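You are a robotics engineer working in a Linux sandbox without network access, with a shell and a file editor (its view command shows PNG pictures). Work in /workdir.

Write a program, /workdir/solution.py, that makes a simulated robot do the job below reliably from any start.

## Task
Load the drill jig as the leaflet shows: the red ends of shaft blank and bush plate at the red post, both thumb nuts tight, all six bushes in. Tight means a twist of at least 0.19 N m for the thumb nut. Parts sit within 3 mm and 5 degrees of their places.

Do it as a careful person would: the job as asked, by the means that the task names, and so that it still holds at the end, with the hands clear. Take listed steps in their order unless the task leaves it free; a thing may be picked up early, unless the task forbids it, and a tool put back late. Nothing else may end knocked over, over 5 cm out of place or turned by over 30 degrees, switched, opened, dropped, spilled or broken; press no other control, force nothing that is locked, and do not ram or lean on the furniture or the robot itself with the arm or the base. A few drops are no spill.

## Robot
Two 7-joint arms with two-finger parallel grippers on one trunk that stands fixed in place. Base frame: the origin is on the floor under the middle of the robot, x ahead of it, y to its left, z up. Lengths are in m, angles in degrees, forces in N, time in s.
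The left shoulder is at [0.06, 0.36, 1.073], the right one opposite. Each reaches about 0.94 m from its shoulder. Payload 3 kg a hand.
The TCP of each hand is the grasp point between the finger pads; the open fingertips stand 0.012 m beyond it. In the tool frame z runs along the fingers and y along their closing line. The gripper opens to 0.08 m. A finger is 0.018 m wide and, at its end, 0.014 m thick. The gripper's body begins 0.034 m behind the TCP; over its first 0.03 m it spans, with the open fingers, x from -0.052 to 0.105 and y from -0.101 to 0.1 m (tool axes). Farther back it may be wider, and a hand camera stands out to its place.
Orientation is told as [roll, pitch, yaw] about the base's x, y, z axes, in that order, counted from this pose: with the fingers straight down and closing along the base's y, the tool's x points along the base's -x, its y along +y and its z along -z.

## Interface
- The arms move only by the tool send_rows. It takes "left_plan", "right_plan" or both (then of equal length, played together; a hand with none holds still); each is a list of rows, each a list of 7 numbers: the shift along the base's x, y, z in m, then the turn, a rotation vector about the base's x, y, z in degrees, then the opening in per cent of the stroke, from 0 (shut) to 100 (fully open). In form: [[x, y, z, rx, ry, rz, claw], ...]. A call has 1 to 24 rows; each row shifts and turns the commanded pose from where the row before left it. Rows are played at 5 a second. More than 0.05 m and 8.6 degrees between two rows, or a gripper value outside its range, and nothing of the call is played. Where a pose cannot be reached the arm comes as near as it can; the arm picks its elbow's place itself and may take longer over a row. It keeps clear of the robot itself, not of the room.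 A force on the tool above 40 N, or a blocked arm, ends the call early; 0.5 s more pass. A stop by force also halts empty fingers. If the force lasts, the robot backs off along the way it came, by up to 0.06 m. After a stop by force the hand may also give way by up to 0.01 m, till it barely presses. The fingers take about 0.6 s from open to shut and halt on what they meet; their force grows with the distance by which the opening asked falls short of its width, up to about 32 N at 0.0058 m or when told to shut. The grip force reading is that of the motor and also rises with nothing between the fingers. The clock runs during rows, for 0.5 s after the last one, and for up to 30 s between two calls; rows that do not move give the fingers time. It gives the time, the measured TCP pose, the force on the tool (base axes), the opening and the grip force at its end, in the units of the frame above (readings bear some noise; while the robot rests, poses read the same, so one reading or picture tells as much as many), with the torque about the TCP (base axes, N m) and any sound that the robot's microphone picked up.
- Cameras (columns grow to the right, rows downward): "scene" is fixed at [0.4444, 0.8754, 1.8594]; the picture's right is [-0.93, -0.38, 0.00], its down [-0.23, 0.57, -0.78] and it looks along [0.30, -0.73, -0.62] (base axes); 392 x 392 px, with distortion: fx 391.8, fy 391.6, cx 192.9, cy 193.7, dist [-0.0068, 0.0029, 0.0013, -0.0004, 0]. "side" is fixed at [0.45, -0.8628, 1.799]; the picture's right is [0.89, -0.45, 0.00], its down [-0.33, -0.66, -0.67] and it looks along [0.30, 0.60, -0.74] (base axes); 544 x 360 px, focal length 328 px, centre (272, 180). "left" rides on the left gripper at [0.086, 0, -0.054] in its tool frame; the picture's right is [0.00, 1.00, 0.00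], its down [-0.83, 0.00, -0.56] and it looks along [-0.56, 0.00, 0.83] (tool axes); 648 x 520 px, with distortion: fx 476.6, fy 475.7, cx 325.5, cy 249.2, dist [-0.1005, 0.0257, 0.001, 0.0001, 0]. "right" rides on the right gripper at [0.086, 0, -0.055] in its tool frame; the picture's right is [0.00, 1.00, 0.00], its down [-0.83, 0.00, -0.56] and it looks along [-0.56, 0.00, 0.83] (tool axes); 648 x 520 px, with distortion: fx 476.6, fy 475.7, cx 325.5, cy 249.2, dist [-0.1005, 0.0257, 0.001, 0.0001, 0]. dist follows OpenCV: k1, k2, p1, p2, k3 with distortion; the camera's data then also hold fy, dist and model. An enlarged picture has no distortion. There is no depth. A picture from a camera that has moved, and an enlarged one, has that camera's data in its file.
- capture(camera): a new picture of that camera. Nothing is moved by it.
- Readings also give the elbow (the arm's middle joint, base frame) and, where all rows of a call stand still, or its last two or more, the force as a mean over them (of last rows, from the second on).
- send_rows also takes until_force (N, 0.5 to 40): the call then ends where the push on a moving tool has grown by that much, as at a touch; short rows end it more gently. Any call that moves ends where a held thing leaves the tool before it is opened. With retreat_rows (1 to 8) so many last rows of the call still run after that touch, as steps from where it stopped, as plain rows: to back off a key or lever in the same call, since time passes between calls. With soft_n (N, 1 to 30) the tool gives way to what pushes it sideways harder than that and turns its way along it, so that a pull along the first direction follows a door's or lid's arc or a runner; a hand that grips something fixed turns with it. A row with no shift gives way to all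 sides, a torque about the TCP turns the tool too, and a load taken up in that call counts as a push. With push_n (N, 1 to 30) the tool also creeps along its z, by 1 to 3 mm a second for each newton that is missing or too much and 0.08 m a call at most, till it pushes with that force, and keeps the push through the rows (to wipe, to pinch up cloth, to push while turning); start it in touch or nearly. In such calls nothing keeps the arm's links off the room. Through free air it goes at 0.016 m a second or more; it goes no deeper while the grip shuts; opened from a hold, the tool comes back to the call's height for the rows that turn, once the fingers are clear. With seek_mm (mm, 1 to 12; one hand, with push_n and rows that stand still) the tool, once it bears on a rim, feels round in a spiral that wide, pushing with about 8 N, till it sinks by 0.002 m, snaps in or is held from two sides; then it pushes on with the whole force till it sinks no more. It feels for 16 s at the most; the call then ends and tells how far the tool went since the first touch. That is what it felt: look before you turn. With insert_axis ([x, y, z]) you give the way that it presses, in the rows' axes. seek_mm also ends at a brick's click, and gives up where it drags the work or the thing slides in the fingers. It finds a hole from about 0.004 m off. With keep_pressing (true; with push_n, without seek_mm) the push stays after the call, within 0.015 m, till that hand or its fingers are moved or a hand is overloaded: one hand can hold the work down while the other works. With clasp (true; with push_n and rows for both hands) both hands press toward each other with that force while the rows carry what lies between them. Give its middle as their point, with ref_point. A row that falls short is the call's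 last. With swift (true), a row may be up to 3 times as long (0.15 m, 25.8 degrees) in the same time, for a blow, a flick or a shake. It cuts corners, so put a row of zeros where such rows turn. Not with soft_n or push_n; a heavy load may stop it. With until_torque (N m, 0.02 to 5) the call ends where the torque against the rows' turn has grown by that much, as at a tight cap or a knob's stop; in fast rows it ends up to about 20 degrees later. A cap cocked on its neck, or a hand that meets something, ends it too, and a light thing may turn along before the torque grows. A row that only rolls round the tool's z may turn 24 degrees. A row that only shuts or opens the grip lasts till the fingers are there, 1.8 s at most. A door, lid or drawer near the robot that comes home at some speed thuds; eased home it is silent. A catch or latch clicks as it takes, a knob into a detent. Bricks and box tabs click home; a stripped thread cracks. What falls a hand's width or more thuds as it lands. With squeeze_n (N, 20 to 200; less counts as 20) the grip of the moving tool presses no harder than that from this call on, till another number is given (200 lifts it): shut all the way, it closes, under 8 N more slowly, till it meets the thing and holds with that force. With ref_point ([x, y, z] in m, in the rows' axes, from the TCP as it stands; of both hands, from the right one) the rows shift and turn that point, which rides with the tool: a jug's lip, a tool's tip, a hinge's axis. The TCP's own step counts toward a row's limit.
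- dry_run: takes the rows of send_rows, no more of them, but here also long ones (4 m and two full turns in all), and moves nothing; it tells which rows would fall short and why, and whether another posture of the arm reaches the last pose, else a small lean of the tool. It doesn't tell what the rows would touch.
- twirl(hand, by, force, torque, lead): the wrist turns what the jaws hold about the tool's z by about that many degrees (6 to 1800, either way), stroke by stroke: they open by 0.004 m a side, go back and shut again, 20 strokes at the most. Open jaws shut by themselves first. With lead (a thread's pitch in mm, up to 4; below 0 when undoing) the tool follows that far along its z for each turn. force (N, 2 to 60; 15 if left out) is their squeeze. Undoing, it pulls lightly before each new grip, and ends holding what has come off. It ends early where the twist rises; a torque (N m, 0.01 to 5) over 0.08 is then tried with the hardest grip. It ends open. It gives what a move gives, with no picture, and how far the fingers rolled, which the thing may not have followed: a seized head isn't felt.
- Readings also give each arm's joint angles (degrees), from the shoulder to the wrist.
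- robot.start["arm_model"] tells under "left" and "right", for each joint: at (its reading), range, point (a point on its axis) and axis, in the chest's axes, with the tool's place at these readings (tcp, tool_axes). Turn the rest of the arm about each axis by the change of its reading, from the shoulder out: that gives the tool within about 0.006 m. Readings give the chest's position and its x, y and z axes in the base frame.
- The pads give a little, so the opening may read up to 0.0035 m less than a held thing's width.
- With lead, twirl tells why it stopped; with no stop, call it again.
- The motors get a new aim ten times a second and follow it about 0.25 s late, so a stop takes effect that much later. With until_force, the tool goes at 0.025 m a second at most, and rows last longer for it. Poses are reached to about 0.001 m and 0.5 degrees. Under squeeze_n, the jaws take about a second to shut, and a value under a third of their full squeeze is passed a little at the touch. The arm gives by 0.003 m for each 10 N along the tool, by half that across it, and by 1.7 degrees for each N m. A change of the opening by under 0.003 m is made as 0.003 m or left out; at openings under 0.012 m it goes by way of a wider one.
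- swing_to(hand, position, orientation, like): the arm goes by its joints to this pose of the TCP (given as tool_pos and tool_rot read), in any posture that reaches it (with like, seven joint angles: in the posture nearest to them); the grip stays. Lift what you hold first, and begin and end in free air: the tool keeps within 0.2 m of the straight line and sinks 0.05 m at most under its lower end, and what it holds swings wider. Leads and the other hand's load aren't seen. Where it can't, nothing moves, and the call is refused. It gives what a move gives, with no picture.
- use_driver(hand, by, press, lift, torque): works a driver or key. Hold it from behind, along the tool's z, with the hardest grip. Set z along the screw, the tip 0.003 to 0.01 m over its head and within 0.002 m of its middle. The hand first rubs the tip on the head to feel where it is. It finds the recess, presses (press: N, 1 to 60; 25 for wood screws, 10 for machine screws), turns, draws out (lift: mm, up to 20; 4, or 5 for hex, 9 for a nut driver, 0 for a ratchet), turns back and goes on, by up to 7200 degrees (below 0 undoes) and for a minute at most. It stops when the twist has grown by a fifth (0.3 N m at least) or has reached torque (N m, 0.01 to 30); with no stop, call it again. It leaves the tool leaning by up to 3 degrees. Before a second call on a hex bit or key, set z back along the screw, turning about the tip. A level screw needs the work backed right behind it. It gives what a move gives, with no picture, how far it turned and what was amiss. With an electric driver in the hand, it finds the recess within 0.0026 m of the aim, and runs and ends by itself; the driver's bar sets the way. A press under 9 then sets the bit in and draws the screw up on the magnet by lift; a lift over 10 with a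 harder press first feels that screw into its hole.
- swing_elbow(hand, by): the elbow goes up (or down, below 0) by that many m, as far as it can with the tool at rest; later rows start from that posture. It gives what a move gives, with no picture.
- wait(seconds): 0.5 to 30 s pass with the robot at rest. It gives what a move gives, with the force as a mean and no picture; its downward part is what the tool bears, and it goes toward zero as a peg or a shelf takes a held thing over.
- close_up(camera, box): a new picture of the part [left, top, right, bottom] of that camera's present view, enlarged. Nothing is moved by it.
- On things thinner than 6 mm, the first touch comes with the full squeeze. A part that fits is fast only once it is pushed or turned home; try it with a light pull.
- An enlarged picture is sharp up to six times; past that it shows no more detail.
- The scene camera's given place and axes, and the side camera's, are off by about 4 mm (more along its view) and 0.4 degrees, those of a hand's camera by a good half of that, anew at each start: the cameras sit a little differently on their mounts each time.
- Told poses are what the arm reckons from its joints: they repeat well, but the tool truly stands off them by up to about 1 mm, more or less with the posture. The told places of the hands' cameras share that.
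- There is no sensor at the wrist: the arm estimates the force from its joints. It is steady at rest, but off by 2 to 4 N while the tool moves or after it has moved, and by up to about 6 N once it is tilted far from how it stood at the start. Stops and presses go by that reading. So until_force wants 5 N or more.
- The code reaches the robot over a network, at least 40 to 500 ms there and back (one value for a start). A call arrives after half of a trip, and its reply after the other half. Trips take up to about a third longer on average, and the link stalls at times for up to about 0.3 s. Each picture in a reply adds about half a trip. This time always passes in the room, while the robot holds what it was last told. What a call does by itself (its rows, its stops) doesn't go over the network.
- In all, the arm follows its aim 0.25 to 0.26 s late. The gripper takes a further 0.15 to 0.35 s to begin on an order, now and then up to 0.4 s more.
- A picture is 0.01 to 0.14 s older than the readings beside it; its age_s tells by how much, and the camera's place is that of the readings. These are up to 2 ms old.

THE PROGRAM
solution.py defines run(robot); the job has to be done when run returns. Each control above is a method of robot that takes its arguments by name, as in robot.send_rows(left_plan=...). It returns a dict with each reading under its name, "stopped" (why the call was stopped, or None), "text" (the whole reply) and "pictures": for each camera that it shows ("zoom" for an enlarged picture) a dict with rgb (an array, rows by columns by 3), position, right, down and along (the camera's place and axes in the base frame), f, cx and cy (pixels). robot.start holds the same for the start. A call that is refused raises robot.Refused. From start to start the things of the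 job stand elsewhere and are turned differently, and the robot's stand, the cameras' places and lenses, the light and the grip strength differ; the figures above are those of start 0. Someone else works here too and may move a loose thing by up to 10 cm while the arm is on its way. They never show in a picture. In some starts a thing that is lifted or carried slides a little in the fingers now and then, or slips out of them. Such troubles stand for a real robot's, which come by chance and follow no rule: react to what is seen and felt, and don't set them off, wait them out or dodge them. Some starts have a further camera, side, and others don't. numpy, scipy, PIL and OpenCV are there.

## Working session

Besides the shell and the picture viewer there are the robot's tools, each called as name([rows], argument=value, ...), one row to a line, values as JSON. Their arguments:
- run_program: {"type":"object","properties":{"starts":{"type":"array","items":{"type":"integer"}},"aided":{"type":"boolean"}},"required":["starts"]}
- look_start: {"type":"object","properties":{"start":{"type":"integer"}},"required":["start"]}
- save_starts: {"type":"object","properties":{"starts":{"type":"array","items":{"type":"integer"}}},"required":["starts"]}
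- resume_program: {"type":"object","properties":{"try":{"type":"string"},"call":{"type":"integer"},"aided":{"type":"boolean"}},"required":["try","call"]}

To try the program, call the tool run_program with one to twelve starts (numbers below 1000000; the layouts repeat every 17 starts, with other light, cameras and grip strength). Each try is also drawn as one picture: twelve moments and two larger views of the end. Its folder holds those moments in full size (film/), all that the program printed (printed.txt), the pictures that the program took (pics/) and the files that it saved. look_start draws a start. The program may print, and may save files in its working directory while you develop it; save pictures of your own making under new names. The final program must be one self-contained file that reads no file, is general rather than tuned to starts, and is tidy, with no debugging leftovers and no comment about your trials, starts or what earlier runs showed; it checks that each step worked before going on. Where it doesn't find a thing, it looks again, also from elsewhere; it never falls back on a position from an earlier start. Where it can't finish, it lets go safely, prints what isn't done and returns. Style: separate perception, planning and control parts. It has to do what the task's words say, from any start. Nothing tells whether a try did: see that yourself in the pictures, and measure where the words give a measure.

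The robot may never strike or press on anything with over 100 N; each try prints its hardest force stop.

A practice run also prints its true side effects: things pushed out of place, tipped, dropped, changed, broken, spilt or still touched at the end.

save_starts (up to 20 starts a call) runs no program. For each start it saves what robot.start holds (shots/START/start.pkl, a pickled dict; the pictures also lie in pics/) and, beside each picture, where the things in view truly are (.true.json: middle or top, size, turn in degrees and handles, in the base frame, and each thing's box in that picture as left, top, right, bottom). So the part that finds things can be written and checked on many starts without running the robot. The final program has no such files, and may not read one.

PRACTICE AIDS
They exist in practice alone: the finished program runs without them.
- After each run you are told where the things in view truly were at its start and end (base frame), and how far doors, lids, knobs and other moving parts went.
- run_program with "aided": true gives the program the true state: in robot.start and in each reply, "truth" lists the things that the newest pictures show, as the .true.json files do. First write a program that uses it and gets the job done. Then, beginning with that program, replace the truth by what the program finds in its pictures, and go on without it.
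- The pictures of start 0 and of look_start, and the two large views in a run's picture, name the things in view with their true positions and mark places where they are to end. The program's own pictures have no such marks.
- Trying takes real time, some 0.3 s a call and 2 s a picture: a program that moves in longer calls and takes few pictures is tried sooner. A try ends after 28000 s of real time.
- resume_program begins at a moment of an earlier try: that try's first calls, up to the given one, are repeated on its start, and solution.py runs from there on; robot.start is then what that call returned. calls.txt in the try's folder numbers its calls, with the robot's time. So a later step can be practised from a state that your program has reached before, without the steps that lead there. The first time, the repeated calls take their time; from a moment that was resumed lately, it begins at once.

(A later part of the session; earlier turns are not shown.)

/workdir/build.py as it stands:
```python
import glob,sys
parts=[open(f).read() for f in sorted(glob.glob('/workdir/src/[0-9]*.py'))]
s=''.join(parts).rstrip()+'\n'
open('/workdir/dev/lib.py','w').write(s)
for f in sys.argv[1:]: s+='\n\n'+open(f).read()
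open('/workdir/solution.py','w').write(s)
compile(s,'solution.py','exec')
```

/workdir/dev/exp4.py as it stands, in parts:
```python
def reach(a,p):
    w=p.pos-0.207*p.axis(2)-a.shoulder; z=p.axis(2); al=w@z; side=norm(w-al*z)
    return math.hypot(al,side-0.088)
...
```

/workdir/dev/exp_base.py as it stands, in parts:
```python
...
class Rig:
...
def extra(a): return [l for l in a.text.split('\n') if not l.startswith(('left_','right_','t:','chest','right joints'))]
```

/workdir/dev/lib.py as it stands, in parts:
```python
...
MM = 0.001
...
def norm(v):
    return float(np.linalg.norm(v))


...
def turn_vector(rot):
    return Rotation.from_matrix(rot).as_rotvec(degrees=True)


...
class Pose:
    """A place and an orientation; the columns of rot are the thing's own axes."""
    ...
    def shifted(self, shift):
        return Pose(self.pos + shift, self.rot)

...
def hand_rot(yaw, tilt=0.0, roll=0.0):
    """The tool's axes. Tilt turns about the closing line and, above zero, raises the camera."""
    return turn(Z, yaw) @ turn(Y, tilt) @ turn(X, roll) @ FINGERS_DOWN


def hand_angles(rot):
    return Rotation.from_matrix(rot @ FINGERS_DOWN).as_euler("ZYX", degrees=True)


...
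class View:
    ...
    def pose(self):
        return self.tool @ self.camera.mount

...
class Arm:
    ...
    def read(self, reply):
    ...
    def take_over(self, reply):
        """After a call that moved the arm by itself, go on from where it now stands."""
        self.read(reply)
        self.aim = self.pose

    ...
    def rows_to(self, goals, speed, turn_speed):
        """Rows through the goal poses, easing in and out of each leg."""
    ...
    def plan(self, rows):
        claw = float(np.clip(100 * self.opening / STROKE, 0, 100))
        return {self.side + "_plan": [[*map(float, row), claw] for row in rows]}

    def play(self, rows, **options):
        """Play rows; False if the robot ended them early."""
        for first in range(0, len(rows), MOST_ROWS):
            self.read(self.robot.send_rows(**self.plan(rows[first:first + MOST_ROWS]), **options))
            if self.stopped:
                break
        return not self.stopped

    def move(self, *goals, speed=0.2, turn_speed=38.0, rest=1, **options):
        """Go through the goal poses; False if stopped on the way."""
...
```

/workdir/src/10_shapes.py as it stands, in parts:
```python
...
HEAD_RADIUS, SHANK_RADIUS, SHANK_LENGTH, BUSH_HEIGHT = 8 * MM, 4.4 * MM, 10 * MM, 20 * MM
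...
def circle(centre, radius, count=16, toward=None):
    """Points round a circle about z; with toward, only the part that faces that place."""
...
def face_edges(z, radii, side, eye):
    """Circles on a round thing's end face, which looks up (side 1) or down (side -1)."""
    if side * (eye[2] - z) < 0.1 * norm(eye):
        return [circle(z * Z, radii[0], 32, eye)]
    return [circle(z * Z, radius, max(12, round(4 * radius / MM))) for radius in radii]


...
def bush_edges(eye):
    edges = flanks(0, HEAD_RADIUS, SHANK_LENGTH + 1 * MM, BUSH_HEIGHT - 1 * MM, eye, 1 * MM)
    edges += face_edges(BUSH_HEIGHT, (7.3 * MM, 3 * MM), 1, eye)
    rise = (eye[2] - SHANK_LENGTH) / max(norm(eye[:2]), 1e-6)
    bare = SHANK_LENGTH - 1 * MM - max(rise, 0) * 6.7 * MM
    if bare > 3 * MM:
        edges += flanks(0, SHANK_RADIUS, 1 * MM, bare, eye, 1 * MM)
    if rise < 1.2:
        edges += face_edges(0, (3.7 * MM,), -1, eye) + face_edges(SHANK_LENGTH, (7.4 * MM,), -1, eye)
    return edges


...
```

View /workdir/dev/t.png

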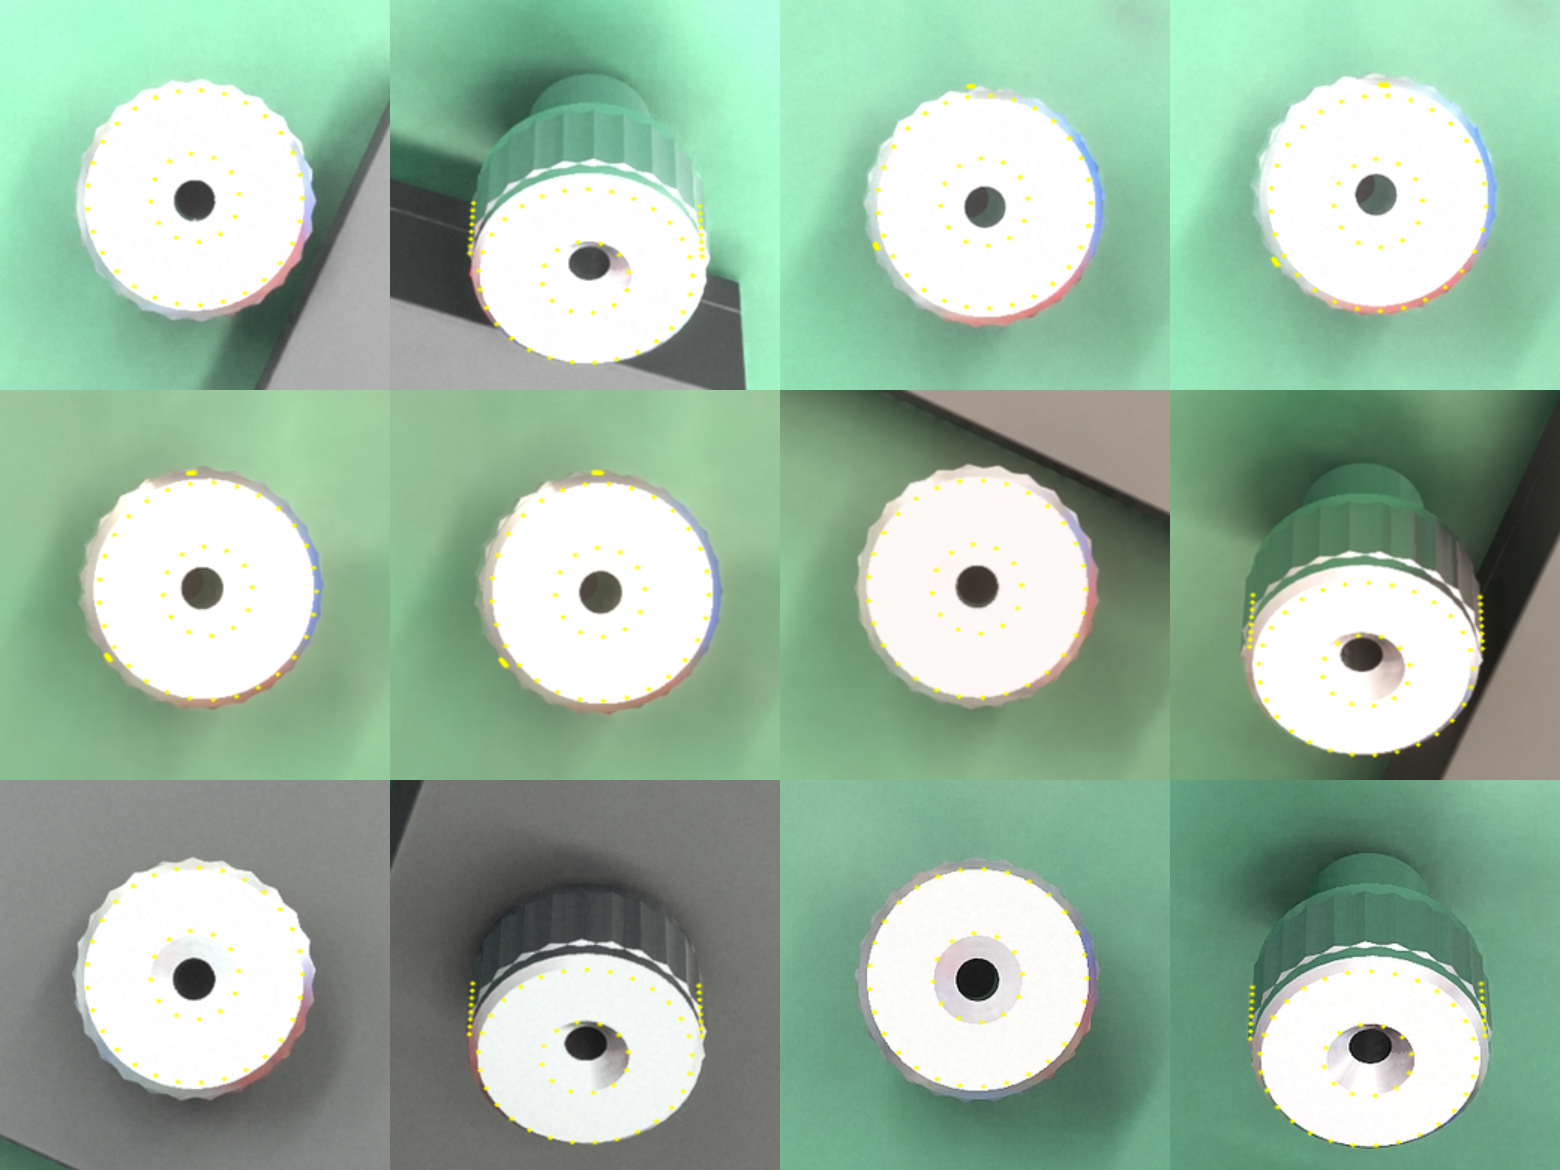

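```bash
cd /workdir && python3 - <<'EOF'
s=open('src/10_shapes.py').read()
s=s.replace('''    edges += face_edges(BUSH_HEIGHT, (7.3 * MM, 3 * MM), 1, eye)
    rise = (eye[2] - SHANK_LENGTH) / max(norm(eye[:2]), 1e-6)
''','''    rise = (eye[2] - SHANK_LENGTH) / max(norm(eye[:2]), 1e-6)
    if rise > 1.2:
        edges += [circle(BUSH_HEIGHT * Z, 7.35 * MM, 28), circle(18.4 * MM * Z, 1.45 * MM, 20)]
    else:
        edges += face_edges(BUSH_HEIGHT, (7.3 * MM, 3 * MM), 1, eye)
''')
open('src/10_shapes.py','w').write(s)
EOF
cat > dev/exp5.py <<'EOF'
def run(robot):
    g=Rig(robot); a=g.arm
    g.left.move(Pose([0.38,0.45,1.2],hand_rot(0)),speed=.24)
    def go(p,**o):
        a.play(a.rows_to([p],.2,38)+[[0]*6]*2,**o); a.aim=p
        print('goal',p.pos*1000,hand_angles(p.rot),'reach',round(reach(a,p),3),'err',(a.pose.pos-p.pos)*1000,turn_vector(a.pose.rot@p.rot.T),a.joints,extra(a))
    A=Pose([.6,-.1,1.0],hand_rot(0))
    go(A)
    B=Pose([.80,.08,1.0],hand_rot(0))
    r=robot.dry_run(**a.plan([[*(B.pos-A.pos),0,0,0]])); print({k:v for k,v in r.items() if k!='pictures'})
    r=robot.dry_run(**a.plan([[.01,0,0,0,0,0]])); print({k:v for k,v in r.items() if k!='pictures'})
    go(B); go(A)
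    go(B)
    r=robot.swing_to(hand='right',position=[float(v) for v in A.pos],orientation=[0,0,0],like=[float(j) for j in a.joints]); a.take_over(r); print('swing',a.pose.pos*1000,a.joints,extra(a)); a.aim=A
    go(A.shifted(.02*X))
    for yaw in (-60,-85,-100,-60,90,200,225,240,180):
        p=Pose(A.pos,hand_rot(yaw)); 
        cur=hand_angles(a.aim.rot)[0]; 
        try: last
        except: last=0
        n=math.ceil(abs(yaw-last)/8); a.play([[*((p.pos-a.aim.pos)/n),0,0,(yaw-last)/n]]*n+[[0]*6]*2); a.aim=p; last=yaw
        print(yaw,(a.pose.pos-p.pos)*1000,turn_vector(a.pose.rot@p.rot.T),a.joints,extra(a))
    for pos,yaw,t in (((.75,.09,.93),200,30),((.75,.09,.93),170,45),((.6,-.25,.93),180,60),((.6,-.25,.93),90,45),((.6,-.25,.93),90,-45),((.6,-.25,.93),0,-45),((.6,-.25,.93),0,45),((.5,0,.93),0,45),((.5,0,.93),-60,45),((.5,0,.93),120,45),((.42,-.3,.93),180,45),((.42,-.3,.93),0,45)):
        go(Pose(pos,hand_rot(yaw,t)))
    print(robot.start['arm_model']['right'])
EOF
python3 build.py dev/exp_base.py dev/exp5.py
```

```text
(no output)
```

run_program(starts=[0])

```text
start 0: the program crashed; ended at 7 s after 2 calls; force stops 0; side effects: none; picture: runs/012_start0/film.png
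truly, at the start (base frame, m): vee block middle [0.543, -0.488, 0.815], turned -9.0 degrees; vee block middle [0.632, -0.508, 0.815], turned -13.0 degrees; shaft blank middle [0.474, -0.23, 0.819], turned 90.0 degrees; bush plate middle [0.541, -0.266, 0.806], turned -85.0 degrees; drill bush middle [0.534, 0.01, 0.815], turned -90.0 degrees; drill bush middle [0.489, -0.054, 0.81], turned 127.0 degrees; drill bush middle [0.609, 0.091, 0.81], turned 49.0 degrees; drill bush middle [0.57, -0.026, 0.815], turned -90.0 degrees; drill bush middle [0.662, -0.018, 0.81], turned 115.0 degrees; drill bush middle [0.697, -0.103, 0.81], turned 103.0 degrees; thumb nut middle [0.444, -0.014, 0.807], turned 17.0 degrees; thumb nut middle [0.467, -0.471, 0.807], turned -99.0 degrees; green plug middle [0.463, 0.121, 0.806], turned -180.0 degrees; red plug middle [0.494, 0.126, 0.806], turned 0.0 degrees; blue plug middle [0.521, 0.121, 0.806], turned -180.0 degrees; yellow plug middle [0.55, 0.126, 0.806], turned -180.0 degrees
truly, at the end (base frame, m): vee block middle [0.543, -0.488, 0.815], turned -9.0 degrees; vee block middle [0.632, -0.508, 0.815], turned -13.0 degrees; shaft blank middle [0.474, -0.23, 0.819], turned 90.0 degrees; bush plate middle [0.541, -0.266, 0.806], turned -85.0 degrees; drill bush middle [0.534, 0.01, 0.815], turned -90.0 degrees; drill bush middle [0.489, -0.054, 0.81], turned 127.0 degrees; drill bush middle [0.609, 0.091, 0.81], turned 49.0 degrees; drill bush middle [0.57, -0.026, 0.815], turned -90.0 degrees; drill bush middle [0.662, -0.018, 0.81], turned 115.0 degrees; drill bush middle [0.697, -0.103, 0.81], turned 103.0 degrees; thumb nut middle [0.444, -0.014, 0.807], turned 17.0 degrees; thumb nut middle [0.467, -0.471, 0.807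], turned -99.0 degrees; reject crate middle [0.82, -0.09, 0.837], turned -90.0 degrees; yellow plug middle [0.55, 0.126, 0.806], turned -180.0 degrees; blue plug middle [0.521, 0.121, 0.806], turned -180.0 degrees; red plug middle [0.494, 0.126, 0.806], turned 0.0 degrees
Traceback (most recent call last):
  File "solution.py", line 823, in run
    go(A)
    ~~^^^
  File "solution.py", line 821, in go
    print('goal',p.pos*1000,hand_angles(p.rot),'reach',round(reach(a,p),3),'err',(a.pose.pos-p.pos)*1000,turn_vector(a.pose.rot@p.rot.T),a.joints,extra(a))
                                                             ^^^^^
NameError: name 'reach' is not defined
```

```bash
cd /workdir && sed -n 1,3p dev/exp4.py >> dev/exp_base.py && sed -i 1,3d dev/exp4.py && python3 build.py dev/exp_base.py dev/exp5.py
```

```text
(no output)
```

run_program(starts=[0], aided=true)

```text
start 0: the program ran to its end; ended at 92 s after 32 calls; force stops 0; side effects: none; picture: runs/013_start0/film.png
truly, at the start (base frame, m): vee block middle [0.543, -0.488, 0.815], turned -9.0 degrees; vee block middle [0.632, -0.508, 0.815], turned -13.0 degrees; shaft blank middle [0.474, -0.23, 0.819], turned 90.0 degrees; bush plate middle [0.541, -0.266, 0.806], turned -85.0 degrees; drill bush middle [0.534, 0.01, 0.815], turned -90.0 degrees; drill bush middle [0.489, -0.054, 0.81], turned 127.0 degrees; drill bush middle [0.609, 0.091, 0.81], turned 49.0 degrees; drill bush middle [0.57, -0.026, 0.815], turned -90.0 degrees; drill bush middle [0.662, -0.018, 0.81], turned 115.0 degrees; drill bush middle [0.697, -0.103, 0.81], turned 103.0 degrees; thumb nut middle [0.444, -0.014, 0.807], turned 17.0 degrees; thumb nut middle [0.467, -0.471, 0.807], turned -99.0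 degrees; green plug middle [0.463, 0.121, 0.806], turned -180.0 degrees; red plug middle [0.494, 0.126, 0.806], turned 0.0 degrees; blue plug middle [0.521, 0.121, 0.806], turned -180.0 degrees; yellow plug middle [0.55, 0.126, 0.806], turned -180.0 degrees
truly, at the end (base frame, m): vee block middle [0.543, -0.488, 0.815], turned -9.0 degrees; vee block middle [0.632, -0.508, 0.815], turned -13.0 degrees; shaft blank middle [0.474, -0.23, 0.819], turned 90.0 degrees; bush plate middle [0.541, -0.266, 0.806], turned -85.0 degrees; drill bush middle [0.534, 0.01, 0.815], turned -90.0 degrees; drill bush middle [0.489, -0.054, 0.81], turned 127.0 degrees; drill bush middle [0.609, 0.091, 0.81], turned 49.0 degrees; drill bush middle [0.57, -0.026, 0.815], turned -90.0 degrees; drill bush middle [0.662, -0.018, 0.81], turned 115.0 degrees; drill bush middle [0.697, -0.103, 0.81], turned 103.0 degrees; thumb nut middle [0.444, -0.014, 0.807], turned 17.0 degrees; thumb nut middle [0.467, -0.471, 0.807], turned -99.0 degrees; power key of the roller stand middle [0.742, -0.41, 0.821], slid to -0.0 (shut 0.0, open 0.002); idle roller middle [0.772, -0.41, 0.85], turned to 0.0 degrees (shut 0.0, open 360.0); driven roller middle [0.798, -0.41, 0.85], turned to 0.0 degrees (shut 0.0, open 360.0); green plug middle [0.463, 0.121, 0.806], turned -180.0 degrees
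truly, parts that move: power key of the roller stand slides from 0 (shut) to 2 (open) mm: -0 at the start, -0 to -0 on the way, -0 at the end; idle roller turns from 0 (shut) to 360 (open) degrees: 0 at the start, 0 to 0 on the way, 0 at the end; driven roller turns from 0 (shut) to 360 (open) degrees: 0 at the start, 0 to 0 on the way, 0 at the end
.2] [0.2 0.3 0.1] [   4.6   13.9   22.2  112.4   -6.1   55.  -150.4] []
goal [750.  90. 930.] [-160.   30.    0.] reach 0.646 err [-0.3 -0.2 -0.4] [ 0.09  0.25 -0.1 ] [  21.8   48.6   15.3   77.3  -34.    29.  -144.6] []
goal [750.  90. 930.] [170.  45.   0.] reach 0.646 err [-0.4  0.4  0.5] [-0.09 -0.09 -0.17] [ 43.8  49.  -10.7  75.9 -48.6  33.4 -94.6] []
goal [ 600. -250.  930.] [180.  60.   0.] reach 0.345 err [-0.2 -0.1  0.2] [-0.05  0.   -0.19] [  46.     9.6  -33.3  136.6 -158.6   24.7   -8.4] []
goal [ 600. -250.  930.] [90. 45. -0.] reach 0.515 err [-0.3  0.  -0.4] [0.1  0.07 0.03] [ 52.7  25.  -31.7 114.4 -31.2  66.1 -50.1] []
goal [ 600. -250.  930.] [ 90. -45.   0.] reach 0.453 err [ 0.  -0.3  0. ] [-0.2  -0.14  0.06] [  13.3   15.5  -13.5  124.5   60.2   59.4 -131.3] []
goal [ 600. -250.  930.] [  0. -45.   0.] reach 0.349 err [-0.1 -0.1 -0.1] [ 0.  -0.1  0. ] [  71.8   23.3  -54.8  125.2  162.6    1.1 -135.9] []
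goal [ 600. -250.  930.] [ 0. 45.  0.] reach 0.635 err [-0.5 -0.3 -0.2] [-0.07  0.   -0.23] [ 47.9  55.2 -57.2  80.6  36.6 113.5 -14.2] []
goal [500.   0. 930.] [ 0. 45.  0.] reach 0.62 err [-0.8 -0.6 -0.2] [-0.07 -0.1  -0.13] [ 68.5  50.  -52.2  84.5  48.4 110.5   9.1] []
goal [500.   0. 930.] [-60.  45.   0.] reach 0.476 err [-0.5 -1.   0. ] [ 0.16 -0.07 -0.14] [ 84.1  35.1 -63.4 118.5  78.   82.   42.1] []
goal [500.   0. 930.] [120.  45.   0.] reach 0.526 err [-0.2 -0.4 -0.4] [ 0.04 -0.06 -0.13] [ 99.7  36.4 -54.2 113.  -15.7  60.1 -62.5] []
goal [ 420. -300.  930.] [180.  45.   0.] reach 0.167 err [-0.3 -0.2  0.2] [-0.  -0.1  0. ] [  41.   -24.4  -42.7  166.3 -139.1   18.6  -50.4] []
goal [ 420. -300.  930.] [ 0. 45.  0.] reach 0.452 err [-0.6  0.2 -0.1] [-0.28  0.1  -0.12] [ 37.2  10.7 -30.8 129.4   8.6  86.8   0.8] []
{'at': [4.6, -43.24, -4.97, 145.14, -3.48, 78.04, 1.68], 'range': [[-164.0, 164.0], [-99.0, 99.0], [-164.0, 164.0], [6.0, 174.0], [-164.0, 164.0], [-33.0, 179.0], [-209.0, 119.0]], 'point': [[0.06, -0.36, 0.0], [0.06, -0.36, 0.0], [-0.1558, -0.3774, 0.2302], [-0.0955, -0.3797, 0.2865], [0.2972, -0.3731, 0.2873], [0.2972, -0.3731, 0.2873], [0.3851, -0.3704, 0.1802]], 'axis': [[0.0, 0.0, 1.0], [-0.0802, 0.9968, 0.0], [-0.6828, -0.0549, 0.7285], [-0.017, 0.9981, 0.0594], [0.9778, 0.029, -0.2077], [-0.0296, 0.9996, 0.0], [-0.0005, 0.0, -1.0]], 'slides': [False, False, False, False, False, False, False], 'tcp': [0.385, -0.3704, 0.0802], 'tool_axes': [[-1.0, -0.0003, 0.0005], [-0.0003, 1.0, 0.0], [-0.0005, 0.0, -1.0]]}
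```

```bash
cd /workdir && head -19 runs/013_start0/printed.txt | cut -c1-700; cat runs/013_start0/calls.txt | cut -c1-110 | tail -22
```

```text
goal [ 600. -100. 1000.] [0. 0. 0.] reach 0.529 err [ 0.6 -0.1  0.3] [0. 0. 0.] [ 15.1  13.1  11.1 112.5  -3.1  54.7  27.8] []
{'stopped': None, 'text': 'right hand would fall short: row 1 (row 1: the arm is stretched; short by 0.068 m and 0.0 degrees; no clear posture reaches the last pose from here)', 'right hand would fall short': 'row 1 (row 1: the arm is stretched; short by 0.068 m and 0.0 degrees; no clear posture reaches the last pose from here)', 'truth': [{'name': 'vee block', 'centre': [0.543, -0.488, 0.815], 'size': [0.03, 0.036, 0.03], 'yaw': -9.0, 'tilt': 0, 'foot_top_z': [0.8, 0.83]}, {'name': 'vee block', 'centre': [0.632, -0.508, 0.815], 'size': [0.03, 0.036, 0.03], 'yaw': -13.0, 'tilt': 0, 'foot_top_z': [0.8, 0.83]}, {'name': 'shaft blank', 'centre': [0.474, -0.23, 0.819], 'size': [0.25, 0.01, 0.01]
{'stopped': None, 'text': 'every row is in reach', 'every row is in reach': '', 'truth': [{'name': 'vee block', 'centre': [0.543, -0.488, 0.815], 'size': [0.03, 0.036, 0.03], 'yaw': -9.0, 'tilt': 0, 'foot_top_z': [0.8, 0.83]}, {'name': 'vee block', 'centre': [0.632, -0.508, 0.815], 'size': [0.03, 0.036, 0.03], 'yaw': -13.0, 'tilt': 0, 'foot_top_z': [0.8, 0.83]}, {'name': 'shaft blank', 'centre': [0.474, -0.23, 0.819], 'size': [0.25, 0.01, 0.01], 'yaw': 90.0, 'tilt': 0, 'foot_top_z': [0.814, 0.824]}, {'name': 'bush plate', 'centre': [0.541, -0.266, 0.806], 'size': [0.298, 0.032, 0.012], 'yaw': -85.0, 'tilt': 0, 'foot_top_z': [0.8, 0.812]}, {'name': 'drill bush', 'centre': [0.534, 0.01, 0.815]
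goal [ 800.   80. 1000.] [0. 0. 0.] reach 0.784 err [-50.2 -45.5   0.3] [0. 0. 0.] [27.1 64.7  9.6 26.9 -8.6 88.7 31.4] ['right hand out of reach, approached as far as the arm can: row 7 (row 7: the arm is stretched; short by 0.029 m and 0.0 degrees)']
goal [ 600. -100. 1000.] [0. 0. 0.] reach 0.529 err [-49.9 -45.6  -0.2] [0. 0. 0.] [ 17.    2.6   6.7 126.4  -0.4  51.   23.9] []
goal [ 800.   80. 1000.] [0. 0. 0.] reach 0.784 err [-50.5 -45.7  -0.2] [0. 0. 0.] [27.6 62.4  6.7 31.1 -5.9 86.7 31. ] []
swing [ 599.9 -100.4 1000.4] [ 28.3  12.8  -2.8 112.7   1.   54.4  25.1] []
goal [ 620. -100. 1000.] [0. 0. 0.] reach 0.546 err [ 0.1  0.2 -0.2] [ 0.2 -0.  -0.1] [ 27.7  15.8  -3.  108.4   1.2  55.7  24.2] []
-60 [-0.5  0.3  0. ] [0. 0. 0.] [ 36.7  13.1 -11.6 112.6   3.2  54.6  83.5] []
-85 [-0.4  0.2  0.3] [ 0.   0.  -0.2] [ 38.7  13.2 -13.7 112.6   3.8  54.7 108.4] []
-100 [-0.2  0.  -0.1] [0.12 0.08 0.1 ] [ 58.3  15.4 -34.7 112.5  10.8  55.2 118.3] []
-60 [-0.3 -0.2  0.5] [0.04 0.14 0.  ] [ 53.1  14.5 -29.1 112.5   8.6  55.2  79.9] []
90 [-0.3  0.1 -0.1] [ 0.1 -0.1 -0.1] [ 39.1  13.2 -14.1 112.7   3.9  54.4 -66.8] []
200 [-0.2 -0.6  0.1] [ 0.01 -0.32 -0.2 ] [  26.8   12.7   -1.2  112.9    0.1   54.1 -174.3] []
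225 [-0.1  0.1  0.1] [-0.21  0.07  0.  ] [  24.1   12.9    1.7  112.5   -0.6   54.7 -198.8] []
240 [-0.2 -0.2  0. ] [-0.04  0.14 -0.  ] [  -1.    14.6   28.3  112.4   -8.3   55.1 -208.6] []
180 [-0.2  0.   0.2] [0.2 0.3 0.1] [   4.6   13.9   22.2  112.4   -6.1   55.  -150.4] []
goal [750.  90. 930.] [-160.   30.    0.] reach 0.646 err [-0.3 -0.2 -0.4] [ 0.09  0.25 -0.1 ] [  21.8   48.6   15.3   77.3  -34.    29.  -144.6] []
goal [750.  90. 930.] [170.  45.   0.] reach 0.646 err [-0.4  0.4  0.5] [-0.09 -0.09 -0.17] [ 43.8  49.  -10.7  75.9 -48.6  33.4 -94.6] []
11 24.0 s send_rows
12 25.6 s send_rows
13 27.7 s send_rows
14 32.6 s send_rows
15 36.4 s send_rows
16 38.2 s send_rows
17 39.9 s send_rows
18 42.5 s send_rows
19 45.4 s send_rows
20 47.8 s send_rows
21 51.3 s send_rows
22 55.3 s send_rows
23 59.2 s send_rows
24 63.2 s send_rows
25 68.2 s send_rows
26 71.1 s send_rows
27 74.1 s send_rows
28 79.6 s send_rows
29 81.0 s send_rows
30 85.1 s send_rows
31 90.6 s send_rows
32 92.0 s send_rows
```

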